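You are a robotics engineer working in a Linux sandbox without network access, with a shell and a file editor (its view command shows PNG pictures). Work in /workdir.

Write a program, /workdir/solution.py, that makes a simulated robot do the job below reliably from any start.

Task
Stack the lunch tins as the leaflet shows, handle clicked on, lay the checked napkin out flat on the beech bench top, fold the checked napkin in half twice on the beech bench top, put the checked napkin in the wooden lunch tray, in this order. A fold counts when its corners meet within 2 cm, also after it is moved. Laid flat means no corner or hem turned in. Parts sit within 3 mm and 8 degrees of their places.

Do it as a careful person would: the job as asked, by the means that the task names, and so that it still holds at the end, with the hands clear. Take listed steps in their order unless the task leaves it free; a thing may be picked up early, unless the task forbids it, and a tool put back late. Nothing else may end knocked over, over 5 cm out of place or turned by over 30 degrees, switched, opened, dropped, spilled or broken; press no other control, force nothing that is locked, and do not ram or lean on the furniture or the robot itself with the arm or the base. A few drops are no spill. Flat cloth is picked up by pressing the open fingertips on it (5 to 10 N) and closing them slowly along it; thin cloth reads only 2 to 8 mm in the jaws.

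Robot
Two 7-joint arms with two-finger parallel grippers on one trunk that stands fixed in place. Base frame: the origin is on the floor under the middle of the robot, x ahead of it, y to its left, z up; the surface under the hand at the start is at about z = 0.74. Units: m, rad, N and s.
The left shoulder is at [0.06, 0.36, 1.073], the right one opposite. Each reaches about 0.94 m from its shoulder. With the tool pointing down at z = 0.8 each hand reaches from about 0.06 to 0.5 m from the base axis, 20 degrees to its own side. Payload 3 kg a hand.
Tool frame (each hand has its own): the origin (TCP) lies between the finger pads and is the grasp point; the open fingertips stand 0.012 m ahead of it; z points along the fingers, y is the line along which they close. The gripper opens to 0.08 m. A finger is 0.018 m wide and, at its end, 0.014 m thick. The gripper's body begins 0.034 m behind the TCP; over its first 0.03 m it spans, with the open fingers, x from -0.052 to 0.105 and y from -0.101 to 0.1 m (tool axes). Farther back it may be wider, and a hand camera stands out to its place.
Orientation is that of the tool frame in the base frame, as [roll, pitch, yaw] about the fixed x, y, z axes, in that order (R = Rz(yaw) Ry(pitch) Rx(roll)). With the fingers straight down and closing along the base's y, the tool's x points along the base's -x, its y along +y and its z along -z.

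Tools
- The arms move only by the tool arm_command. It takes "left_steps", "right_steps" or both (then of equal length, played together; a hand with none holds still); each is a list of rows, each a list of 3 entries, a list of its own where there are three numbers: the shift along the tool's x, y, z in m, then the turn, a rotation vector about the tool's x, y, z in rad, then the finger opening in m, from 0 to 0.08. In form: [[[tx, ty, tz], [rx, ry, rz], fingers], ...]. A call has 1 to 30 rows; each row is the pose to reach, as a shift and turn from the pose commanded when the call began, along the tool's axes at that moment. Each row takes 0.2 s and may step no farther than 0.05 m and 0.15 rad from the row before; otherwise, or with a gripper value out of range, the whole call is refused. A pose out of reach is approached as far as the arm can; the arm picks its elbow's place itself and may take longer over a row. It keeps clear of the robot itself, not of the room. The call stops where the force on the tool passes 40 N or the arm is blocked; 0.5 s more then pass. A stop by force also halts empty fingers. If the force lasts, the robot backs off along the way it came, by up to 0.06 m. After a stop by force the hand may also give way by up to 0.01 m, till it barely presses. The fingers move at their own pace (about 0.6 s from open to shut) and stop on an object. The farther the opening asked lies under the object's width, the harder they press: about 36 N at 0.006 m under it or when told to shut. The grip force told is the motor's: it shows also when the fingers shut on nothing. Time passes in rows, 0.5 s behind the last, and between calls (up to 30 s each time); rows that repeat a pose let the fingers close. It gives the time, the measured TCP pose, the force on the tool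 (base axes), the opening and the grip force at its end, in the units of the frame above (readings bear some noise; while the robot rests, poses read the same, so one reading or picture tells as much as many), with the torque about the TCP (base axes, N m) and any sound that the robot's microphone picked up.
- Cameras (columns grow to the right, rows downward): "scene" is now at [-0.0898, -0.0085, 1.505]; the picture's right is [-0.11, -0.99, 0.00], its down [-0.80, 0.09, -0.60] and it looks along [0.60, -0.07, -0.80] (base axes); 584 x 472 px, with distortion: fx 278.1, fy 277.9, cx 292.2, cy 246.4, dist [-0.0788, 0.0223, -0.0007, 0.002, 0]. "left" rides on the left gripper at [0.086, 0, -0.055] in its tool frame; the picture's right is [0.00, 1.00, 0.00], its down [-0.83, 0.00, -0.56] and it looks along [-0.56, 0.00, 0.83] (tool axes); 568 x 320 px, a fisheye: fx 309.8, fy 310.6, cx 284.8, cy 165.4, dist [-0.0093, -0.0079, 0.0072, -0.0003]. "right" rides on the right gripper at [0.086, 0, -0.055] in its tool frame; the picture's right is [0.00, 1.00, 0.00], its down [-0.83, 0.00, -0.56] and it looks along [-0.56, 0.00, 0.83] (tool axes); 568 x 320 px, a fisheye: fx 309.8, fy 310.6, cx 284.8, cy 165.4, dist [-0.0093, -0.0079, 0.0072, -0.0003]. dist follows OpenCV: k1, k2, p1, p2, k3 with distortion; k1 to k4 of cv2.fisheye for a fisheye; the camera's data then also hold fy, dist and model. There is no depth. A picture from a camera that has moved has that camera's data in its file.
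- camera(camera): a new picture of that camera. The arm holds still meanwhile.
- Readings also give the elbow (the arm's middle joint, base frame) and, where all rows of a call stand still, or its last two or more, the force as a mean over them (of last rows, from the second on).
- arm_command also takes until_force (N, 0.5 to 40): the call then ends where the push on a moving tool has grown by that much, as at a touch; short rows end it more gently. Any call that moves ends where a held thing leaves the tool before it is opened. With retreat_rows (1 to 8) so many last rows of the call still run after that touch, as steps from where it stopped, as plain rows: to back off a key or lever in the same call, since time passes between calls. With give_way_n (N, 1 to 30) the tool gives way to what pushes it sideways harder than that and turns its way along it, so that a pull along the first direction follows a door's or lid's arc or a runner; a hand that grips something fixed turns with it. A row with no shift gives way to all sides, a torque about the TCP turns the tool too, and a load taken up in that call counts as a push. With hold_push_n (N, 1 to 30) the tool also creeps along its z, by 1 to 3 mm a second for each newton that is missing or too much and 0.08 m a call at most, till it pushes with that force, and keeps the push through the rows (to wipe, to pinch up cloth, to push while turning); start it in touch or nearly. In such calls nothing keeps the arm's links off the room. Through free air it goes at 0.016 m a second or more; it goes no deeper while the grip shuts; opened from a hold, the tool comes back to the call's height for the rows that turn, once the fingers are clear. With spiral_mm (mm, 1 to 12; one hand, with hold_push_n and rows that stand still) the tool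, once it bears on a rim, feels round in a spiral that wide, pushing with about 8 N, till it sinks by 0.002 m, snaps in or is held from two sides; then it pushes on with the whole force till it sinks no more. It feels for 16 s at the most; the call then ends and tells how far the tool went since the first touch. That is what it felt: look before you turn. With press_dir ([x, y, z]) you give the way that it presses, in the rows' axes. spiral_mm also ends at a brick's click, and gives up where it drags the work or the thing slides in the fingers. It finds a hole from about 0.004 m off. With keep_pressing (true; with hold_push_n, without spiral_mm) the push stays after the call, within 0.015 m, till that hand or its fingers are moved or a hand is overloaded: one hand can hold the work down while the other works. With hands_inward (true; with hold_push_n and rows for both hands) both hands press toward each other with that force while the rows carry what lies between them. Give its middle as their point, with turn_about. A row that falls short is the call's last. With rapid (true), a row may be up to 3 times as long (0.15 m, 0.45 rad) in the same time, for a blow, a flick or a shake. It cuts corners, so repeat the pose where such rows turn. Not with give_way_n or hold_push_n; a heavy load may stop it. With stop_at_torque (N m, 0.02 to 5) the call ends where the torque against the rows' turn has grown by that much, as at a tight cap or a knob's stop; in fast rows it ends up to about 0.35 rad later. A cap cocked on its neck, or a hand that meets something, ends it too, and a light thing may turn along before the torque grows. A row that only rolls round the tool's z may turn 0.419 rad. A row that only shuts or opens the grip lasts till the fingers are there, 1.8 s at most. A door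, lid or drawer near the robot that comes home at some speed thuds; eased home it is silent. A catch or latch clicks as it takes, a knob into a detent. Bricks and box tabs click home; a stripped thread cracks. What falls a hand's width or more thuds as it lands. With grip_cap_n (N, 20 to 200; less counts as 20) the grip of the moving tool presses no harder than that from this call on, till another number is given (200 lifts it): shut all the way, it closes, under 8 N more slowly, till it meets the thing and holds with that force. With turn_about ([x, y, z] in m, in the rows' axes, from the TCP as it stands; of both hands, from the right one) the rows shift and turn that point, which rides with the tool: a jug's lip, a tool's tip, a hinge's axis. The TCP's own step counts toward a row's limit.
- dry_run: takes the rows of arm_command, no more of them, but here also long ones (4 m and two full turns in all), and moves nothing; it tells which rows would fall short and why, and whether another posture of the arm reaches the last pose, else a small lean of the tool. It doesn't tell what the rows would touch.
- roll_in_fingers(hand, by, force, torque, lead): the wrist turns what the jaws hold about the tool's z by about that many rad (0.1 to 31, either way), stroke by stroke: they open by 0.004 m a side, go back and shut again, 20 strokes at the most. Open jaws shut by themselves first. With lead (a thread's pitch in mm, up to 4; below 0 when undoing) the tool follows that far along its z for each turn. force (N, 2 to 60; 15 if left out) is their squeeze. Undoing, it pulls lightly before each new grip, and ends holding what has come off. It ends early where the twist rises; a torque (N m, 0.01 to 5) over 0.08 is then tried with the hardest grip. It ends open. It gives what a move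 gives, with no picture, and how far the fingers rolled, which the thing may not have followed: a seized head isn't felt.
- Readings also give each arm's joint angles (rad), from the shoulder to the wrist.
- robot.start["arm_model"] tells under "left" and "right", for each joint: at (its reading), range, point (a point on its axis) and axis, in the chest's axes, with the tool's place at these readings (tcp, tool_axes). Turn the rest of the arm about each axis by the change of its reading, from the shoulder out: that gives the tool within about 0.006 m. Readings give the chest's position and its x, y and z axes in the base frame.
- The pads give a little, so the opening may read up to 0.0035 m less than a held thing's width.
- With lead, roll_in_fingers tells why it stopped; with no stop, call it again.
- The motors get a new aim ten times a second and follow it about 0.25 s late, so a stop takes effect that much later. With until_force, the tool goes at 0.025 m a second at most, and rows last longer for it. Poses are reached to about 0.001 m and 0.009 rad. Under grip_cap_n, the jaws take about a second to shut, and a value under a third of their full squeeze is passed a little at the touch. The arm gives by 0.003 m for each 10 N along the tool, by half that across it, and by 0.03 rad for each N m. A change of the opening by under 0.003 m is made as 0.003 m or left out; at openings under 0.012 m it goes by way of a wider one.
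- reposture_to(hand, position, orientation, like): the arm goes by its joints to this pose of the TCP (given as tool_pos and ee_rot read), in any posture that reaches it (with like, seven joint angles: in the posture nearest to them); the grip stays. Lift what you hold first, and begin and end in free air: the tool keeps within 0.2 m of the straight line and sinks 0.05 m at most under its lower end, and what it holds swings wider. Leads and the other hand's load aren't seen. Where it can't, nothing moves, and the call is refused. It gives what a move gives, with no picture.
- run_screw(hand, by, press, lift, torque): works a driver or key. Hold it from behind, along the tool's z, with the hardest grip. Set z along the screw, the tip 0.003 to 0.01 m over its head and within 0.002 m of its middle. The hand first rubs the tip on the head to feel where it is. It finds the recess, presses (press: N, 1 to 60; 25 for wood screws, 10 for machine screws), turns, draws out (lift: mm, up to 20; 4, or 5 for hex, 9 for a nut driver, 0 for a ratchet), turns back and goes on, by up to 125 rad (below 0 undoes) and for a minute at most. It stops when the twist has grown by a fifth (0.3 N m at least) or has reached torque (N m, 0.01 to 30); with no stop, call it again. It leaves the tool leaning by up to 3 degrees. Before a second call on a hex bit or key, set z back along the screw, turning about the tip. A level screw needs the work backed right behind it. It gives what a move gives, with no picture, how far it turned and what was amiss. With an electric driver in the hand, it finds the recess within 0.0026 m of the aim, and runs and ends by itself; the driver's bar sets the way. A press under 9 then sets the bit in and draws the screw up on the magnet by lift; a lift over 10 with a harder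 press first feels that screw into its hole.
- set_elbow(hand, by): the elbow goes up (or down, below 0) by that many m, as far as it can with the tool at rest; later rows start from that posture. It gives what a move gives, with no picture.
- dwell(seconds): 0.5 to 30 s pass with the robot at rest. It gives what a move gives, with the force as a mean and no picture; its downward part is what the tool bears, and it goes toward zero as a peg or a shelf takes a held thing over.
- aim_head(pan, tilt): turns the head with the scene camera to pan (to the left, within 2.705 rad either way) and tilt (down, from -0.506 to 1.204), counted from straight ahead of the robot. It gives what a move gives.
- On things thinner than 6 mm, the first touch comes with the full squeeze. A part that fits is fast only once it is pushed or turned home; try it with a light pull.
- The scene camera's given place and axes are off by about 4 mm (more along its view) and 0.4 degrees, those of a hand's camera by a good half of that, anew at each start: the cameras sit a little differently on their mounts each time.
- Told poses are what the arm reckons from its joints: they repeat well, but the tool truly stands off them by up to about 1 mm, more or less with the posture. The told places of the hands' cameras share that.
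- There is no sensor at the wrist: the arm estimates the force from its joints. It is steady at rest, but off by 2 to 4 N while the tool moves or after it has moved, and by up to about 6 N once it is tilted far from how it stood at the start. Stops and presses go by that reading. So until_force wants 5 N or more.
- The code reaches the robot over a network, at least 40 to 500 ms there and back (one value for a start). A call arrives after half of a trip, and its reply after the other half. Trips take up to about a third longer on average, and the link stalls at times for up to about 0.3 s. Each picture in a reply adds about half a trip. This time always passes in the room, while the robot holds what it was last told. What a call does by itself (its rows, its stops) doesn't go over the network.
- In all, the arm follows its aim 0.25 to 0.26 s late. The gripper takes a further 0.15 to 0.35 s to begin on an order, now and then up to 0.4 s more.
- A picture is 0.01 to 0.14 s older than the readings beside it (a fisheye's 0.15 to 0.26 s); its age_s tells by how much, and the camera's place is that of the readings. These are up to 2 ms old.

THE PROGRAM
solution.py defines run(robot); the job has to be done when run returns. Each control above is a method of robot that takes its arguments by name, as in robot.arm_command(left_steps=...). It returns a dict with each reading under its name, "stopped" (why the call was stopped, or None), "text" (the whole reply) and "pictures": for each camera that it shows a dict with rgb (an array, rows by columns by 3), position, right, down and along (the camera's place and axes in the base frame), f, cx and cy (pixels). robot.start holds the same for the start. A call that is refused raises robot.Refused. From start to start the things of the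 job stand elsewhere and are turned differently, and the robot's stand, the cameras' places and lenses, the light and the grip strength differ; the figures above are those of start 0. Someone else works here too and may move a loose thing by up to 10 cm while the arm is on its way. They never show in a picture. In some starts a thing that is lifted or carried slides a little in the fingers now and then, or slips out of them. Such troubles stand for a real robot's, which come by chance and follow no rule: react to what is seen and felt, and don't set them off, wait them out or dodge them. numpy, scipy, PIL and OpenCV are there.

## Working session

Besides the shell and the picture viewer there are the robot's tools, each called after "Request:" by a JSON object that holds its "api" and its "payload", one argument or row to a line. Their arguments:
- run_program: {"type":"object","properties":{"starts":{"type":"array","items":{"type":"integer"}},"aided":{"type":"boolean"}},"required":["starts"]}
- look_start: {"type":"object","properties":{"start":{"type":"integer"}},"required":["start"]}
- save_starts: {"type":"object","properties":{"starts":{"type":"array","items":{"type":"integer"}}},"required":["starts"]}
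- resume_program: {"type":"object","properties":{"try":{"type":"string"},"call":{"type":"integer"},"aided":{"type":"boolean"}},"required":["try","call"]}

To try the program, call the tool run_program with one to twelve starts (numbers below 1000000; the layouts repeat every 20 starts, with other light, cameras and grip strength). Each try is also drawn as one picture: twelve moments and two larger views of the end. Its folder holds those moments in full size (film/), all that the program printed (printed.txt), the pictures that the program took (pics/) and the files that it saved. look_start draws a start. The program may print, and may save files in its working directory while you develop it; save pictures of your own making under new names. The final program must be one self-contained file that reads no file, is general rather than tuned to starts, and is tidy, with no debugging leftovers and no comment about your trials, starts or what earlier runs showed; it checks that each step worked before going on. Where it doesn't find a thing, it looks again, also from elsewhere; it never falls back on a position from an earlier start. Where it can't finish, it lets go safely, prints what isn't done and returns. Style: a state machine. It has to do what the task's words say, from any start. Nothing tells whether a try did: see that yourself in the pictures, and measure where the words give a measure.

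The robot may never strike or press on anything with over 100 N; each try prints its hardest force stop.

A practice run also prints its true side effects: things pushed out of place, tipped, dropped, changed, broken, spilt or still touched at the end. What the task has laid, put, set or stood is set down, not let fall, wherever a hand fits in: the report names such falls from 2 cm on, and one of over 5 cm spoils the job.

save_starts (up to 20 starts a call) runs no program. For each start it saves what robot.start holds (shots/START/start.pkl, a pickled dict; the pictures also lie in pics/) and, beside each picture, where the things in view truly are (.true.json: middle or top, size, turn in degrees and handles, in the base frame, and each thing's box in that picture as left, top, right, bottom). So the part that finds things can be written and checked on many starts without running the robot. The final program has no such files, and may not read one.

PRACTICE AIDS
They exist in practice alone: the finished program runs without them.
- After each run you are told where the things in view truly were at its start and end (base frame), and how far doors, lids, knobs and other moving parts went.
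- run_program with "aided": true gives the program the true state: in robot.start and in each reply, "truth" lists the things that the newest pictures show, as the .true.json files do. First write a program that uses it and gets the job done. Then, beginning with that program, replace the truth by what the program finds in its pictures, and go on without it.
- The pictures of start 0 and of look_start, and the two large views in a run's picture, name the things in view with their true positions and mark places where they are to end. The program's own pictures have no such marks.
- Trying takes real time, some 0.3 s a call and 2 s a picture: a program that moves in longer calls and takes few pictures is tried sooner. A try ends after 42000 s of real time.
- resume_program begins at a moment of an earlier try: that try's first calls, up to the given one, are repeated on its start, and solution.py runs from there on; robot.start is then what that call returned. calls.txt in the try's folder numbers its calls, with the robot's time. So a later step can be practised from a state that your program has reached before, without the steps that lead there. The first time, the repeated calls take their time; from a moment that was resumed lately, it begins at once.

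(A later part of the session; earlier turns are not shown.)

Request:
{"api": "run_program", "payload": {
  "starts": [200,201,202,203,204,205,206,207,208,209,210,211],
  "aided": false
}}

```text
start 200: the program ran to its end; ended at 536 s after 261 calls; force stops 1, the hardest at 43 N; side effects: none; picture: runs/060_start200/film.png
truly, at the start (base frame, m): green lunch carrier middle [0.414, 0.235, 0.831], turned -83.0 degrees; yellow enamel tin middle [0.37, 0.395, 0.774], turned -83.0 degrees; red enamel tin middle [0.499, 0.41, 0.774], turned -83.0 degrees; white enamel lid middle [0.543, 0.25, 0.767], turned -83.0 degrees; wooden carrier handle middle [0.597, 0.414, 0.76], turned -83.0 degrees; checked napkin middle [0.49, -0.081, 0.77], its own corners [[0.524, -0.099, 0.741], [0.477, -0.206, 0.741], [0.551, -0.085, 0.786], [0.416, 0.056, 0.768]], 20% lying open; beech bench top top [0.63, -0.08, 0.74], turned -90.0 degrees; lunch tray top [0.397, -0.402, 0.745], turned -100.0 degrees; brown prep board middle [0.474, 0.325, 0.746], turned -83.0 degrees; wooden lunch tray middle [0.397, -0.402, 0.755], turned -100.0 degrees
truly, at the end (base frame, m): green lunch carrier middle [0.414, 0.235, 0.831], turned -85.0 degrees; yellow enamel tin middle [0.414, 0.236, 0.809], turned -85.0 degrees; red enamel tin middle [0.414, 0.235, 0.849], turned -85.0 degrees; white enamel lid middle [0.415, 0.235, 0.881], turned -9.0 degrees; wooden carrier handle middle [0.414, 0.235, 0.905], turned -85.0 degrees; checked napkin middle [0.547, -0.147, 0.743], its own corners [[0.677, 0.061, 0.741], [0.747, -0.277, 0.741], [0.41, -0.279, 0.744], [0.348, -0.035, 0.764]], 89% lying open; beech bench top top [0.63, -0.08, 0.74], turned -90.0 degrees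; lunch tray top [0.399, -0.404, 0.745], turned -99.0 degrees; wooden lunch tray middle [0.399, -0.404, 0.755], turned -99.0 degrees; brown prep board middle [0.474, 0.325, 0.746], turned -83.0 degrees
fold_twice: the fold is not neat
not done: the napkin is not laid out flat; the napkin is not folded twice; the napkin is not in the tray; the tray is not back in its place

start 201: the program ran to its end; ended at 506 s after 260 calls; force stops 0; side effects: none; picture: runs/060_start201/film.png
truly, at the start (base frame, m): green lunch carrier middle [0.41, 0.26, 0.831], turned -91.0 degrees; yellow enamel tin middle [0.387, 0.424, 0.774], turned -91.0 degrees; red enamel tin middle [0.517, 0.422, 0.774], turned -91.0 degrees; white enamel lid middle [0.54, 0.258, 0.767], turned -91.0 degrees; wooden carrier handle middle [0.614, 0.414, 0.76], turned -91.0 degrees; checked napkin middle [0.54, -0.031, 0.77], its own corners [[0.574, -0.049, 0.741], [0.527, -0.156, 0.741], [0.601, -0.035, 0.786], [0.466, 0.106, 0.768]], 20% lying open; beech bench top top [0.68, -0.03, 0.74], turned -90.0 degrees; lunch tray top [0.461, -0.307, 0.745], turned -91.0 degrees; brown prep board middle [0.481, 0.341, 0.746], turned -91.0 degrees; wooden lunch tray middle [0.461, -0.307, 0.755], turned -91.0 degrees; oblong dish middle [0.71, -0.46, 0.75], turned -90.0 degrees; olive soap middle [0.79, -0.46, 0.754], turned -90.0 degrees; lunch tins leaflet middle [0.884, 0.343, 0.873], turned -85.0 degrees
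truly, at the end (base frame, m): green lunch carrier middle [0.411, 0.26, 0.831], turned -92.0 degrees; yellow enamel tin middle [0.411, 0.261, 0.809], turned -92.0 degrees; red enamel tin middle [0.411, 0.261, 0.849], turned -92.0 degrees; white enamel lid middle [0.411, 0.26, 0.881], turned -24.0 degrees; wooden carrier handle middle [0.411, 0.26, 0.905], turned -92.0 degrees; checked napkin middle [0.566, -0.065, 0.745], its own corners [[0.738, 0.106, 0.741], [0.67, -0.193, 0.741], [0.396, -0.162, 0.741], [0.391, 0.071, 0.753]], 79% lying open; beech bench top top [0.68, -0.03, 0.74], turned -90.0 degrees; lunch tray top [0.464, -0.308, 0.745], turned -90.0 degrees; brown prep board middle [0.481, 0.341, 0.746], turned -91.0 degrees; wooden lunch tray middle [0.464, -0.308, 0.755], turned -90.0 degrees
fold_twice: the fold is not neat
not done: the napkin is not laid out flat; the napkin is not folded twice; the napkin is not in the tray; the tray is not back in its place

start 202: the program ran to its end; ended at 612 s after 290 calls; force stops 0; side effects: none; picture: runs/060_start202/film.png
truly, at the start (base frame, m): green lunch carrier middle [0.475, 0.181, 0.831], turned -91.0 degrees; yellow enamel tin middle [0.452, 0.345, 0.774], turned -91.0 degrees; red enamel tin middle [0.582, 0.343, 0.774], turned -91.0 degrees; white enamel lid middle [0.605, 0.179, 0.767], turned -91.0 degrees; wooden carrier handle middle [0.705, 0.379, 0.76], turned -100.0 degrees; checked napkin middle [0.599, -0.127, 0.767], its own corners [[0.626, -0.131, 0.741], [0.565, -0.235, 0.741], [0.661, -0.127, 0.769], [0.559, 0.03, 0.774]], 19% lying open; beech bench top top [0.73, -0.13, 0.74], turned -90.0 degrees; lunch tray top [0.516, -0.382, 0.745],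 turned -73.0 degrees; wooden lunch tray middle [0.516, -0.382, 0.755], turned -73.0 degrees; brown prep board middle [0.546, 0.262, 0.746], turned -91.0 degrees
truly, at the end (base frame, m): green lunch carrier middle [0.474, 0.18, 0.831], turned -91.0 degrees; yellow enamel tin middle [0.474, 0.18, 0.809], turned -91.0 degrees; red enamel tin middle [0.474, 0.179, 0.849], turned -91.0 degrees; white enamel lid middle [0.474, 0.178, 0.881], turned -23.0 degrees; wooden carrier handle middle [0.474, 0.18, 0.905], turned -91.0 degrees; checked napkin middle [0.551, -0.163, 0.745], its own corners [[0.422, -0.269, 0.749], [0.704, -0.308, 0.741], [0.682, 0.033, 0.75], [0.387, -0.079, 0.741]], 72% lying open; beech bench top top [0.73, -0.13, 0.74], turned -90.0 degrees; lunch tray top [0.517, -0.383, 0.745], turned -73.0 degrees; wooden lunch tray middle [0.517, -0.383, 0.755], turned -73.0 degrees
fold_once: the fold is not neat
not done: the napkin is not laid out flat; the napkin is not folded twice; the napkin is not in the tray; the tray is not back in its place

start 203: the program ran to its end; ended at 520 s after 261 calls; force stops 1, the hardest at 40 N; side effects: none; picture: runs/060_start203/film.png
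truly, at the start (base frame, m): green lunch carrier middle [0.406, 0.277, 0.831], turned -100.0 degrees; yellow enamel tin middle [0.41, 0.442, 0.774], turned -100.0 degrees; red enamel tin middle [0.538, 0.42, 0.774], turned -100.0 degrees; white enamel lid middle [0.534, 0.254, 0.767], turned -100.0 degrees; wooden carrier handle middle [0.632, 0.397, 0.76], turned -100.0 degrees; checked napkin middle [0.54, -0.031, 0.77], its own corners [[0.574, -0.049, 0.741], [0.527, -0.156, 0.741], [0.601, -0.035, 0.786], [0.466, 0.106, 0.768]], 20% lying open; beech bench top top [0.68, -0.03, 0.74], turned -90.0 degrees; lunch tray top [0.459, -0.394, 0.745], turned -98.0 degrees; oblong dish middle [0.71, -0.46, 0.75], turned -90.0 degrees; wooden lunch tray middle [0.459, -0.394, 0.755], turned -98.0 degrees; olive soap middle [0.79, -0.46, 0.754], turned -90.0 degrees; brown prep board middle [0.489, 0.345, 0.746], turned -100.0 degrees; lunch tins leaflet middle [0.916, 0.236, 0.873], turned -101.0 degrees
truly, at the end (base frame, m): green lunch carrier middle [0.408, 0.278, 0.831], turned -101.0 degrees; yellow enamel tin middle [0.409, 0.279, 0.809], turned -101.0 degrees; red enamel tin middle [0.408, 0.278, 0.849], turned -101.0 degrees; white enamel lid middle [0.408, 0.278, 0.881], turned -42.0 degrees; wooden carrier handle middle [0.408, 0.278, 0.905], turned -101.0 degrees; checked napkin middle [0.477, -0.185, 0.754], its own corners [[0.471, -0.247, 0.777], [0.651, -0.233, 0.741], [0.413, 0.018, 0.741], [0.46, -0.133, 0.768]], 42% lying open; beech bench top top [0.68, -0.03, 0.74], turned -90.0 degrees; lunch tray top [0.462, -0.395, 0.745], turned -98.0 degrees; wooden lunch tray middle [0.462, -0.395, 0.755], turned -98.0 degrees; brown prep board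 middle [0.489, 0.345, 0.746], turned -100.0 degrees
fold_twice: the fold is not neat
not done: the napkin is not laid out flat; the napkin is not folded twice; the napkin is not in the tray; the tray is not back in its place

start 204: the program ran to its end; ended at 534 s after 258 calls; force stops 0; side effects: none; picture: runs/060_start204/film.png
truly, at the start (base frame, m): green lunch carrier middle [0.425, 0.158, 0.831], turned -90.0 degrees; yellow enamel tin middle [0.4, 0.322, 0.774], turned -90.0 degrees; red enamel tin middle [0.53, 0.322, 0.774], turned -90.0 degrees; white enamel lid middle [0.555, 0.158, 0.767], turned -90.0 degrees; wooden carrier handle middle [0.675, 0.389, 0.749], turned 89.0 degrees; checked napkin middle [0.54, -0.131, 0.77], its own corners [[0.574, -0.149, 0.741], [0.527, -0.256, 0.741], [0.601, -0.135, 0.786], [0.466, 0.006, 0.768]], 20% lying open; beech bench top top [0.68, -0.13, 0.74], turned -90.0 degrees; lunch tray top [0.456, -0.398, 0.745], turned -103.0 degrees; wooden lunch tray middle [0.456, -0.398, 0.755], turned -103.0 degrees; oblong dish middle [0.71, -0.56, 0.75], turned -90.0 degrees; brown prep board middle [0.495, 0.24, 0.746], turned -90.0 degrees; olive soap middle [0.79, -0.56, 0.754], turned -90.0 degrees; lunch tins leaflet middle [0.898, 0.227, 0.873], turned -99.0 degrees
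truly, at the end (base frame, m): green lunch carrier middle [0.426, 0.157, 0.831], turned -91.0 degrees; yellow enamel tin middle [0.427, 0.157, 0.809], turned -91.0 degrees; red enamel tin middle [0.426, 0.157, 0.849], turned -91.0 degrees; white enamel lid middle [0.425, 0.156, 0.881], turned -22.0 degrees; wooden carrier handle middle [0.426, 0.157, 0.905], turned 89.0 degrees; checked napkin middle [0.437, -0.116, 0.743], its own corners [[0.464, 0.005, 0.741], [0.437, -0.006, 0.741], [0.43, 0.0, 0.741], [0.449, -0.022, 0.759]], 27% lying open; beech bench top top [0.68, -0.13, 0.74], turned -90.0 degrees; lunch tray top [0.455, -0.399, 0.745], turned -102.0 degrees; wooden lunch tray middle [0.455, -0.399, 0.755], turned -102.0 degrees
fold_twice: the fold is not neat
fold_twice: the fold is not neat
not done: the napkin is not laid out flat; the napkin is not folded twice; the napkin is not in the tray; the tray is not back in its place

start 205: the program ran to its end; ended at 518 s after 252 calls; force stops 0; side effects: none; picture: runs/060_start205/film.png
truly, at the start (base frame, m): green lunch carrier middle [0.426, 0.212, 0.831], turned -89.0 degrees; yellow enamel tin middle [0.399, 0.375, 0.774], turned -89.0 degrees; red enamel tin middle [0.529, 0.377, 0.774], turned -89.0 degrees; white enamel lid middle [0.556, 0.214, 0.767], turned -89.0 degrees; wooden carrier handle middle [0.647, 0.412, 0.76], turned -82.0 degrees; checked napkin middle [0.54, -0.081, 0.77], its own corners [[0.574, -0.099, 0.741], [0.527, -0.206, 0.741], [0.601, -0.085, 0.786], [0.466, 0.056, 0.768]], 20% lying open; beech bench top top [0.68, -0.08, 0.74], turned -90.0 degrees; lunch tray top [0.483, -0.365, 0.745], turned -80.0 degrees; brown prep board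 middle [0.495, 0.295, 0.746], turned -89.0 degrees; wooden lunch tray middle [0.483, -0.365, 0.755], turned -80.0 degrees; oblong dish middle [0.71, -0.51, 0.75], turned -90.0 degrees; lunch tins leaflet middle [0.9, 0.24, 0.873], turned -95.0 degrees
truly, at the end (base frame, m): green lunch carrier middle [0.43, 0.213, 0.831], turned -91.0 degrees; yellow enamel tin middle [0.43, 0.213, 0.809], turned -91.0 degrees; red enamel tin middle [0.43, 0.213, 0.849], turned -91.0 degrees; white enamel lid middle [0.43, 0.213, 0.881], turned -86.0 degrees; wooden carrier handle middle [0.43, 0.213, 0.905], turned -91.0 degrees; checked napkin middle [0.54, -0.147, 0.746], its own corners [[0.399, -0.253, 0.743], [0.343, -0.042, 0.742], [0.678, 0.045, 0.742], [0.688, -0.267, 0.763]], 74% lying open; beech bench top top [0.68, -0.08, 0.74], turned -90.0 degrees; lunch tray top [0.484, -0.366, 0.745], turned -80.0 degrees; wooden lunch tray middle [0.484, -0.366, 0.755], turned -80.0 degrees
stack_tins: stopped in row 8 (left hand): the held thing left the tool; the comman
stack_tins: stopped in row 7 (left hand): the held thing left the tool; the comman
fold_twice: the fold is not neat
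not done: the napkin is not laid out flat; the napkin is not folded twice; the napkin is not in the tray; the tray is not back in its place

start 206: the program ran to its end; ended at 488 s after 254 calls; force stops 1, the hardest at 41 N; side effects: none; picture: runs/060_start206/film.png
truly, at the start (base frame, m): green lunch carrier middle [0.408, 0.322, 0.831], turned -96.0 degrees; yellow enamel tin middle [0.402, 0.488, 0.774], turned -96.0 degrees; red enamel tin middle [0.531, 0.474, 0.774], turned -96.0 degrees; white enamel lid middle [0.538, 0.308, 0.767], turned -96.0 degrees; wooden carrier handle middle [0.627, 0.456, 0.76], turned -96.0 degrees; checked napkin middle [0.54, 0.019, 0.77], its own corners [[0.574, 0.001, 0.741], [0.527, -0.106, 0.741], [0.601, 0.015, 0.786], [0.466, 0.156, 0.768]], 20% lying open; beech bench top top [0.68, 0.02, 0.74], turned -90.0 degrees; lunch tray top [0.46, -0.256, 0.745], turned -106.0 degrees; wooden lunch tray middle [0.46, -0.256, 0.755], turned -106.0 degrees; brown prep board middle [0.487, 0.396, 0.746], turned -96.0 degrees; oblong dish middle [0.71, -0.41, 0.75], turned -90.0 degrees; olive soap middle [0.79, -0.41, 0.754], turned -90.0 degrees
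truly, at the end (base frame, m): green lunch carrier middle [0.41, 0.324, 0.831], turned -98.0 degrees; yellow enamel tin middle [0.411, 0.324, 0.809], turned -98.0 degrees; red enamel tin middle [0.411, 0.324, 0.849], turned -99.0 degrees; white enamel lid middle [0.412, 0.325, 0.881], turned -71.0 degrees; wooden carrier handle middle [0.41, 0.324, 0.905], turned -98.0 degrees; checked napkin middle [0.561, -0.04, 0.745], its own corners [[0.397, -0.113, 0.745], [0.387, 0.102, 0.741], [0.732, 0.115, 0.756], [0.696, -0.193, 0.764]], 77% lying open; beech bench top top [0.68, 0.02, 0.74], turned -90.0 degrees; lunch tray top [0.459, -0.258, 0.745], turned -104.0 degrees; brown prep board middle [0.487, 0.396, 0.746], turned -96.0 degrees
fold_twice: the fold is not neat
not done: the napkin is not laid out flat; the napkin is not folded twice; the napkin is not in the tray; the tray is not back in its place

start 207: the program ran to its end; ended at 594 s after 289 calls; force stops 0; side effects: none; picture: runs/060_start207/film.png
truly, at the start (base frame, m): green lunch carrier middle [0.422, 0.166, 0.831], turned -94.0 degrees; yellow enamel tin middle [0.407, 0.331, 0.774], turned -94.0 degrees; red enamel tin middle [0.537, 0.323, 0.774], turned -94.0 degrees; white enamel lid middle [0.551, 0.158, 0.767], turned -94.0 degrees; wooden carrier handle middle [0.648, 0.299, 0.76], turned -94.0 degrees; checked napkin middle [0.54, -0.131, 0.77], its own corners [[0.574, -0.149, 0.741], [0.527, -0.256, 0.741], [0.601, -0.135, 0.786], [0.466, 0.006, 0.768]], 20% lying open; beech bench top top [0.68, -0.13, 0.74], turned -90.0 degrees; lunch tray top [0.44, -0.491, 0.745], turned -82.0 degrees; brown prep board middle [0.497, 0.243, 0.746], turned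 -94.0 degrees; wooden lunch tray middle [0.44, -0.491, 0.755], turned -82.0 degrees
truly, at the end (base frame, m): green lunch carrier middle [0.424, 0.167, 0.831], turned -95.0 degrees; yellow enamel tin middle [0.424, 0.167, 0.809], turned 85.0 degrees; red enamel tin middle [0.424, 0.167, 0.849], turned -95.0 degrees; white enamel lid middle [0.423, 0.167, 0.881], turned -31.0 degrees; wooden carrier handle middle [0.424, 0.167, 0.905], turned -95.0 degrees; checked napkin middle [0.642, -0.135, 0.744], its own corners [[0.676, -0.022, 0.741], [0.671, -0.049, 0.742], [0.652, -0.027, 0.742], [0.64, -0.042, 0.749]], 27% lying open; beech bench top top [0.68, -0.13, 0.74], turned -90.0 degrees; lunch tray top [0.44, -0.49, 0.745], turned -83.0 degrees; wooden lunch tray middle [0.44, -0.49, 0.755], turned -83.0 degrees
stack_tins: stopped in row 4 (left hand): the held thing left the tool; the comman
fold_twice: the fold is not neat
fold_twice: the fold is not neat
not done: the napkin is not laid out flat; the napkin is not folded twice; the napkin is not in the tray; the tray is not back in its place

start 208: the program ran to its end; ended at 626 s after 273 calls; force stops 0; side effects: none; picture: runs/060_start208/film.png
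truly, at the start (base frame, m): green lunch carrier middle [0.478, 0.193, 0.831], turned -96.0 degrees; yellow enamel tin middle [0.47, 0.358, 0.774], turned -96.0 degrees; red enamel tin middle [0.599, 0.345, 0.774], turned -96.0 degrees; white enamel lid middle [0.608, 0.18, 0.767], turned -96.0 degrees; wooden carrier handle middle [0.695, 0.328, 0.76], turned -96.0 degrees; checked napkin middle [0.59, -0.131, 0.77], its own corners [[0.624, -0.149, 0.741], [0.577, -0.256, 0.741], [0.651, -0.135, 0.786], [0.516, 0.006, 0.768]], 20% lying open; beech bench top top [0.73, -0.13, 0.74], turned -90.0 degrees; lunch tray top [0.497, -0.469, 0.745], turned -92.0 degrees; brown prep board middle [0.556, 0.267, 0.746], turned -96.0 degrees; wooden lunch tray middle [0.497, -0.469, 0.755], turned -92.0 degrees
truly, at the end (base frame, m): green lunch carrier middle [0.505, 0.214, 0.831], turned -97.0 degrees; yellow enamel tin middle [0.505, 0.214, 0.809], turned -97.0 degrees; red enamel tin middle [0.505, 0.214, 0.849], turned -97.0 degrees; white enamel lid middle [0.506, 0.214, 0.881], turned -11.0 degrees; wooden carrier handle middle [0.505, 0.214, 0.905], turned -97.0 degrees; checked napkin middle [0.624, -0.213, 0.755], its own corners [[0.695, -0.308, 0.756], [0.752, -0.125, 0.741], [0.649, -0.283, 0.755], [0.571, -0.209, 0.773]], 23% lying open; beech bench top top [0.73, -0.13, 0.74], turned -90.0 degrees; lunch tray top [0.498, -0.47, 0.745], turned -91.0 degrees; wooden lunch tray middle [0.498, -0.47, 0.755], turned -91.0 degrees
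fold_twice: the fold is not neat
flatten: no second corner was caught
not done: the napkin is not laid out flat; the napkin is not folded twice; the napkin is not in the tray; the tray is not back in its place

start 209: the program ran to its end; ended at 582 s after 287 calls; force stops 0; side effects: none; picture: runs/060_start209/film.png
truly, at the start (base frame, m): green lunch carrier middle [0.504, 0.162, 0.831], turned -74.0 degrees; yellow enamel tin middle [0.435, 0.313, 0.774], turned -74.0 degrees; red enamel tin middle [0.559, 0.349, 0.774], turned -74.0 degrees; white enamel lid middle [0.629, 0.199, 0.767], turned -74.0 degrees; wooden carrier handle middle [0.654, 0.37, 0.76], turned -74.0 degrees; checked napkin middle [0.59, -0.131, 0.77], its own corners [[0.624, -0.149, 0.741], [0.577, -0.256, 0.741], [0.651, -0.135, 0.786], [0.516, 0.006, 0.768]], 20% lying open; beech bench top top [0.73, -0.13, 0.74], turned -90.0 degrees; lunch tray top [0.511, -0.401, 0.745], turned -96.0 degrees; wooden lunch tray middle [0.511, -0.401, 0.755], turned -96.0 degrees; brown prep board middle [0.549, 0.261, 0.746], turned -74.0 degrees; lunch tins leaflet middle [0.944, 0.223, 0.873], turned -77.0 degrees; oblong dish middle [0.76, -0.56, 0.75], turned -90.0 degrees
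truly, at the end (base frame, m): green lunch carrier middle [0.504, 0.162, 0.831], turned -74.0 degrees; yellow enamel tin middle [0.504, 0.162, 0.809], turned -74.0 degrees; red enamel tin middle [0.505, 0.162, 0.849], turned -74.0 degrees; white enamel lid middle [0.504, 0.161, 0.881], turned -23.0 degrees; wooden carrier handle middle [0.504, 0.162, 0.905], turned -74.0 degrees; checked napkin middle [0.517, -0.097, 0.743], its own corners [[0.553, 0.01, 0.757], [0.553, 0.008, 0.755], [0.574, 0.006, 0.741], [0.536, -0.01, 0.74]], 27% lying open; beech bench top top [0.73, -0.13, 0.74], turned -90.0 degrees; lunch tray top [0.511, -0.406, 0.745], turned -95.0 degrees; wooden lunch tray middle [0.511, -0.406, 0.755], turned -95.0 degrees
fold_twice: the fold is not neat
fold_twice: the fold is not neat
not done: the napkin is not laid out flat; the napkin is not folded twice; the napkin is not in the tray; the tray is not back in its place

start 210: the program ran to its end; ended at 550 s after 254 calls; force stops 1, the hardest at 40 N; side effects: none; picture: runs/060_start210/film.png
truly, at the start (base frame, m): green lunch carrier middle [0.338, 0.278, 0.831], turned -87.0 degrees; yellow enamel tin middle [0.305, 0.441, 0.774], turned -87.0 degrees; red enamel tin middle [0.434, 0.448, 0.774], turned -87.0 degrees; white enamel lid middle [0.468, 0.285, 0.767], turned -87.0 degrees; wooden carrier handle middle [0.554, 0.426, 0.76], turned -92.0 degrees; checked napkin middle [0.44, -0.031, 0.77], its own corners [[0.474, -0.049, 0.741], [0.427, -0.156, 0.741], [0.501, -0.035, 0.786], [0.366, 0.106, 0.768]], 20% lying open; beech bench top top [0.58, -0.03, 0.74], turned -90.0 degrees; lunch tray top [0.359, -0.342, 0.745], turned -98.0 degrees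; lunch tins leaflet middle [0.776, 0.319, 0.873], turned -79.0 degrees; brown prep board middle [0.404, 0.364, 0.746], turned -87.0 degrees; olive soap middle [0.69, -0.46, 0.754], turned -90.0 degrees; oblong dish middle [0.61, -0.46, 0.75], turned -90.0 degrees; wooden lunch tray middle [0.359, -0.342, 0.755], turned -98.0 degrees
truly, at the end (base frame, m): green lunch carrier middle [0.34, 0.279, 0.831], turned -88.0 degrees; yellow enamel tin middle [0.341, 0.28, 0.809], turned -88.0 degrees; red enamel tin middle [0.341, 0.28, 0.849], turned -88.0 degrees; white enamel lid middle [0.341, 0.279, 0.881], turned -17.0 degrees; wooden carrier handle middle [0.34, 0.279, 0.905], turned -88.0 degrees; checked napkin middle [0.484, -0.074, 0.743], its own corners [[0.286, 0.049, 0.754], [0.398, -0.223, 0.746], [0.684, -0.22, 0.741], [0.619, 0.13, 0.741]], 86% lying open; beech bench top top [0.58, -0.03, 0.74], turned -90.0 degrees; lunch tray top [0.361, -0.345, 0.745], turned -97.0 degrees; brown prep board middle [0.404, 0.364, 0.746], turned -87.0 degrees; oblong dish middle [0.61, -0.46, 0.75], turned -90.0 degrees; wooden lunch tray middle [0.361, -0.345, 0.755], turned -97.0 degrees
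fold_twice: the fold is not neat
not done: the napkin is not laid out flat; the napkin is not folded twice; the napkin is not in the tray; the tray is not back in its place

start 211: the program ran to its end; ended at 583 s after 279 calls; force stops 0; side effects: none; picture: runs/060_start211/film.png
truly, at the start (base frame, m): green lunch carrier middle [0.381, 0.25, 0.831], turned -92.0 degrees; yellow enamel tin middle [0.363, 0.415, 0.774], turned -92.0 degrees; red enamel tin middle [0.493, 0.41, 0.774], turned -92.0 degrees; white enamel lid middle [0.511, 0.245, 0.767], turned -92.0 degrees; wooden carrier handle middle [0.589, 0.399, 0.76], turned -92.0 degrees; checked napkin middle [0.49, -0.081, 0.77], its own corners [[0.524, -0.099, 0.741], [0.477, -0.206, 0.741], [0.551, -0.085, 0.786], [0.416, 0.056, 0.768]], 20% lying open; beech bench top top [0.63, -0.08, 0.74], turned -90.0 degrees; lunch tray top [0.44, -0.404, 0.745], turned -75.0 degrees; lunch tins leaflet middle [0.787, 0.247, 0.873], turned -106.0 degrees; wooden lunch tray middle [0.44, -0.404, 0.755], turned -75.0 degrees; brown prep board middle [0.454, 0.329, 0.746], turned -92.0 degrees; oblong dish middle [0.66, -0.51, 0.75], turned -90.0 degrees
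truly, at the end (base frame, m): green lunch carrier middle [0.415, 0.293, 0.831], turned -94.0 degrees; yellow enamel tin middle [0.415, 0.294, 0.809], turned 86.0 degrees; red enamel tin middle [0.416, 0.293, 0.849], turned -94.0 degrees; white enamel lid middle [0.417, 0.293, 0.881], turned -5.0 degrees; wooden carrier handle middle [0.415, 0.293, 0.905], turned -94.0 degrees; checked napkin middle [0.549, -0.172, 0.745], its own corners [[0.369, -0.034, 0.755], [0.705, 0.0, 0.741], [0.711, -0.345, 0.741], [0.403, -0.287, 0.741]], 79% lying open; beech bench top top [0.63, -0.08, 0.74], turned -90.0 degrees; lunch tray top [0.441, -0.407, 0.745], turned -73.0 degrees; wooden lunch tray middle [0.441, -0.407, 0.755], turned -73.0 degrees; brown prep board middle [0.455, 0.329, 0.746], turned -92.0 degrees
stack_tins: stopped in row 6 (left hand): the held thing left the tool; the comman
fold_twice: the fold is not neat
not done: the napkin is not laid out flat; the napkin is not folded twice; the napkin is not in the tray; the tray is not back in its place
```

```bash
cd /workdir
ls -la --time-style=full-iso runs/060_start20[08]/printed.txt; ls runs/060_start204/pics | tail -30 | paste -sd' '; grep camera runs/060_start204/calls.txt | tail -32 | paste -sd'|'; cat runs/060_start204/pics/$(ls runs/060_start204/pics | grep json | tail -1) | head -c 700
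```

```text
-rw-r--r-- 1 agent agent 173 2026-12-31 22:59:46.378745973 +0000 runs/060_start200/printed.txt
-rw-r--r-- 1 agent agent 210 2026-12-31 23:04:31.110757983 +0000 runs/060_start208/printed.txt
197_right.json 197_right.png 200_right.json 200_right.png 211_right.json 211_right.png 222_left.json 222_left.png 234_left.json 234_left.png 246_right.json 246_right.png 248_left.json 248_left.png 249_right.json 249_right.png 261_right.json 261_right.png 263_left.json 263_left.png 264_right.json 264_right.png 282_right.json 282_right.png 286_right.json 286_right.png 288_right.json 288_right.png 292_right.json 292_right.png
67 125.3 s camera|73 137.5 s camera|80 148.1 s camera|83 154.2 s camera|85 155.6 s camera|93 172.1 s camera|95 175.8 s camera|104 195.1 s camera|115 217.8 s camera|126 241.8 s camera|128 247.4 s camera|129 247.5 s camera|140 270.8 s camera|142 276.2 s camera|143 276.3 s camera|159 313.8 s camera|163 324.5 s camera|165 327.9 s camera|167 332.0 s camera|177 354.5 s camera|187 378.9 s camera|198 401.3 s camera|209 425.2 s camera|211 429.7 s camera|212 429.8 s camera|223 454.1 s camera|225 458.0 s camera|226 458.1 s camera|242 499.6 s camera|246 510.7 s camera|248 514.1 s camera|251 519.3 s camera
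{"position": [0.4325, -0.5883, 1.1383], "right": [0.0009, 1.0, -0.0004], "down": [0.9913, -0.0008, 0.1312], "along": [0.1312, -0.0006, -0.9913], "f": 309.8, "cx": 284.8, "cy": 165.4, "fy": 310.6, "dist": [-0.0093, -0.0079, 0.0072, -0.0003], "model": "fisheye", "age_s": 0.167}
```

```bash
cd /workdir; ls; ls dev; cat dev/tidy.sh; grep -n "PATIENCE" -r dev/p*.py; diff dev/old_p7_v12b.py dev/p7*.py
```

```text
__pycache__
dev
pics
runs
shots
solution.py
start0
a.png
b.png
build.sh
dbg.py
ed.py
exp1.py
f2.sh
last.sh
layouts.py
lg.sh
lib0.py
m.py
mk.sh
mont.png
mont.py
old_p6_v1.py
old_p6_v2.py
old_p7_v10.py
old_p7_v11.py
old_p7_v12.py
old_p7_v12b.py
old_p7_v2.py
old_p7_v3.py
old_p7_v4.py
old_p7_v4b.py
old_p7_v5.py
old_p7_v6.py
old_p7_v7.py
old_p7_v8.py
old_p7_v9.py
old_p9_v1.py
old_p9_v7.py
p1_core.py
p2_arms.py
p3_room.py
p4_partsee.py
p5_tins.py
p6_clothsee.py
p7_napkin.py
p8_tray.py
p9_job.py
t_bias.py
t_cl.py
t_crop.py
t_d.py
t_dims.py
t_far.py
t_find.py
t_fit.py
t_flat.py
t_geo.py
t_h2.py
t_h3.py
t_h4.py
t_h5.py
t_h6.py
t_h7.py
t_handle.py
t_hang.py
t_heap.py
t_held.py
t_hem.py
t_inhand.py
t_leaf.py
t_len.py
t_lid2.py
t_mix.py
t_mock.py
t_mock59.py
t_moved.py
t_pad.py
t_pad2.py
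t_pair.py
t_plan.py
t_plan2.py
t_raw.py
t_room.py
t_room2.py
t_seg.py
t_show.py
t_show2.py
t_smoke.py
t_strip.py
t_strip2.py
t_sv.py
t_tip.py
t_tray.py
t_tuck.py
t_tuck2.py
t_ver.py
t_ver2.py
t_ver3.py
t_ver4.py
t_ver5.py
t_z.py
tidy.sh
tl.py
v.sh
vis.py
x_29.py
x_30.py
x_33.py
x_34.py
x_35.py
x_36.py
x_37.py
x_40.py
x_41.py
x_43.py
x_45.py
x_46.py
x_47.py
x_48.py
x_49.py
x_50.py
x_51.py
x_52.py
x_54.py
x_55.py
x_57.py
x_58.py
x_59.py
x_all.py
x_cloth2.py
x_cloth3.py
x_f1.py
x_f2.py
x_f3.py
x_f4.py
x_f5.py
x_f6.py
x_k1.py
x_lib.py
x_nap.py
x_r1.py
x_room.py
x_survey.py
x_t1.py
x_t2.py
x_v.py
#!/bin/bash
cd /workdir/dev
cat p[0-9]*.py | grep -v -E '^\s*log\(' > ../solution.py
python3 -c "import ast;exec(open('../solution.py').read());print('loads')"; wc -l ../solution.py; python3 -m pyflakes ../solution.py 2>&1 | head; grep -n -E '[^.]log\(' ../solution.py
dev/p9_job.py:9:    PATIENCE = 450
dev/p9_job.py:51:        if self.arms.reading["t"] > self.PATIENCE:
16c16,18
< HUMP_DRAG = 0.075
---
> HUMP_DRAG = 0.04
> HUMP_OPENING = 0.07
> STRUT = 0.008
81c83,84
<         self.rest = Pose(vec(0.45, self.site[1] + 0.45, 1.1), -0.5)
---
>         self.rest = {hand: Pose(vec(0.45, self.site[1] + 0.45 * SIDE[hand], 1.1), -0.5 * SIDE[hand]) for hand in HANDS}
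>         self.dazzled = False
85c88
<         self.rounds = 0
---
>         self.rounds = self.relays = 0
92a96,110
>     def overview(self, place, distance):
>         """A picture from above a place; with the left camera where the right one has been dazzled."""
>         slants = 0.1, 0.2, 0.0, 0.3, 0.4, -0.1, 0.5
>         views = [viewpoint(vec(place + (0.04 * distance, 0), BENCH_Z), distance, 0.0, slant) for slant in slants]
>         eye, other = HANDS if self.dazzled and max(view.reach("left") for view in views) > 0 else HANDS[::-1]
>         view = best(views, lambda pose: pose.reach(eye), 0.01)[0]
>         self.arms.travel({eye: view, other: self.rest[other]}, self.room, leeway=0.2)
>         for hand in HANDS:
>             self.arms.unwind(hand)
>         cloth = self.glance(eye, place, 0.55 * distance, distance / 400)
>         if cloth.glare > 0.45 and not self.dazzled:
>             self.dazzled = True
>             return self.overview(place, distance)
>         return cloth
> 
97d114
<         cloth = None
99,106c116
<             place = places.pop(0)
<             views = (viewpoint(vec(place + (0.04 * distance, 0), BENCH_Z), distance, 0.0, slant)
<                      for slant in (0.1, 0.2, 0.0, 0.3, 0.4, -0.1, 0.5))
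<             view, _ = best(views, lambda pose: pose.reach("right"), 0.01)
<             self.arms.travel({"right": view, "left": self.rest}, self.room, leeway=0.2)
<             for hand in HANDS:
<                 self.arms.unwind(hand)
<             cloth = self.glance("right", place, 0.55 * distance, distance / 400)
---
>             cloth = self.overview(places.pop(0), distance)
116a127,131
>     def clear_left(self):
>         """The left hand out of the right one's way."""
>         if dist(self.arms.pose["left"].point, self.rest["left"].point) > 0.02:
>             self.arms.travel({"left": self.rest["left"]}, self.room, leeway=0.2)
> 
139c154
<         if max(arms.width(hand) for hand in grips) > 0.006:
---
>         if max(arms.width(hand) for hand in grips) > STRUT - 0.002:
156c171
<         """Lift the shut hands a little; tells whether they all hold cloth."""
---
>         """Lift the shut hands a little; tells whether they all hold cloth, and none that stands crosswise in the jaws."""
159c174
<         return all(self.holds(hand) for hand in hands)
---
>         return all(self.holds(hand) and not self.holds(hand, STRUT) for hand in hands)
244,245c259
<                 aside = Pose(vec(0.45, self.site[1] + 0.45 * SIDE[hand], 1.1), -0.5 * SIDE[hand])
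<                 arms.go(hand, pose, pose.at_height(max(pose.point[2], 1.0)), aside, leeway=1)
---
>                 arms.go(hand, pose, pose.at_height(max(pose.point[2], 1.0)), self.rest[hand], leeway=1)
269,272c283,284
<         lay, ease = best((replace(wish, middle=wish.middle + (x, y), angle=wish.angle + twist)
<                           for x, y, twist in changes for wish in wishes), margin)
<         log('  plan', lay.middle, np.degrees(lay.angle), lay.side, ease)
<         return lay
---
>         lays = (replace(wish, middle=wish.middle + (x, y), angle=wish.angle + twist) for x, y, twist in changes for wish in wishes)
>         return best(lays, margin)[0]
319a332
>             self.clear_left()
329a343
>             self.clear_left()
349c363
<         self.arms.travel({"left": self.rest}, self.room, leeway=0.2)
---
>         self.clear_left()
440,456c454,469
<     def flatten(self):
<         relays = 0
<         self.rounds += 1
<         for _ in range(9):
<             cloth = self.look()
<             quad = cloth.quad() if cloth.area > 0.95 * NAPKIN ** 2 else None
<             if quad is not None:
<                 match, lack = cloth.flatness(quad)
<                 log('flat?', cloth.area / NAPKIN ** 2, match, lack, NAPKIN - side_lengths(quad).min(), len(cloth.hems()))
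<                 if match > 0.45 and max(lack - 0.005, NAPKIN - side_lengths(quad).min()) < 0.0135 + 0.0007 * relays:
<                     return cloth
<             if cloth.area > 0.62 * NAPKIN ** 2 and relays < 4 and self.lay_again(cloth):
<                 relays += 1
<             else:
<                 relays = 0
<                 self.open_up(cloth)
<         raise Trouble("the napkin does not lie flat")
---
>     def lies_flat(self, cloth):
>         """Whether all the checks show, with no corner or hem missing from the square."""
>         quad = cloth.quad() if cloth.area > 0.95 * NAPKIN ** 2 else None
>         if quad is None:
>             return False
>         match, lack = cloth.flatness(quad)
>         log('flat?', cloth.area / NAPKIN ** 2, match, lack, NAPKIN - side_lengths(quad).min(), len(cloth.hems()))
>         return match > 0.45 and max(lack - 0.005, NAPKIN - side_lengths(quad).min()) < 0.0135 + 0.0007 * self.relays
> 
>     def lay_out(self, cloth):
>         """One try at laying the napkin flat."""
>         if cloth.area > 0.62 * NAPKIN ** 2 and self.relays < 4 and self.lay_again(cloth):
>             self.relays += 1
>         else:
>             self.relays = 0
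>             self.open_up(cloth)
481a495
>         self.rounds += 1
543c557
<         """Get both layers into the hand at the open edge, where a pinch alone would take the upper one only.
---
>         """Get both layers into the hand at the open edge, where a pinch on flat cloth would take the upper one only.
545,546c559
<         That hand pushes up a small hump and hovers astride it. The other one pinches the fold and drags it away,
<         which makes the hump grow in both layers till the jaws can shut on it.
---
>         The other hand pinches the fold and drags it away, which raises a hump in both layers; the first one presses astride it.
549,558c562,567
<         grips = self.hover(grips)
<         arms.follow({hand: [grip.shifted(z=0.011), grip] for hand, grip in grips.items()}, ease=3)
<         arms.play({hand: [grip] * 5 + [grip.but(opening=0.036)] * 8 if hand == hem_hand else [grip] * 8 + [grip.but(opening=0.0)] * 5
<                    for hand, grip in grips.items()}, hold_push_n=8, grip_cap_n=25)
<         z = arms.measured(hem_hand).point[2]
<         raised = {hand: arms.pose[hand].at_height(z + (0.004 if hand == hem_hand else 0.01)) for hand in HANDS}
<         astride = {**raised, hem_hand: raised[hem_hand].but(opening=0.05)}
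<         arms.follow({hand: [raised[hand]] * 2 + [astride[hand]] * 2 + [astride[hand].shifted(*to_spine * HUMP_DRAG)]
<                      for hand in HANDS}, speed=0.05)
<         arms.play({hem_hand: [arms.pose[hem_hand].but(opening=0.0)]})
---
>         spine_hand = next(hand for hand in HANDS if hand != hem_hand)
>         grips = self.hover({**grips, hem_hand: grips[hem_hand].but(opening=HUMP_OPENING)})
>         self.press({spine_hand: grips[spine_hand]})
>         start = {**arms.pose, spine_hand: arms.pose[spine_hand].at_height(arms.measured(spine_hand).point[2] + 0.008)}
>         arms.follow({hand: [pose, pose.shifted(*to_spine * HUMP_DRAG)] for hand, pose in start.items()}, speed=0.05)
>         self.press({hem_hand: grips[hem_hand].shifted(*to_spine * HUMP_DRAG)}, force=10)
575c584
<         if not self.lift_off(HANDS) or self.arms.width(hem_hand) > 0.008:
---
>         if not self.lift_off(HANDS):
605,607c614
<         berth, ease = best((Square(vec(x, y), yaw, TRAY_HALF) for y, x, yaw in places), margin, 0.01)
<         log('  berth', berth.centre, berth.yaw, ease)
<         return berth
---
>         return best((Square(vec(x, y), yaw, TRAY_HALF) for y, x, yaw in places), margin, 0.01)[0]
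```

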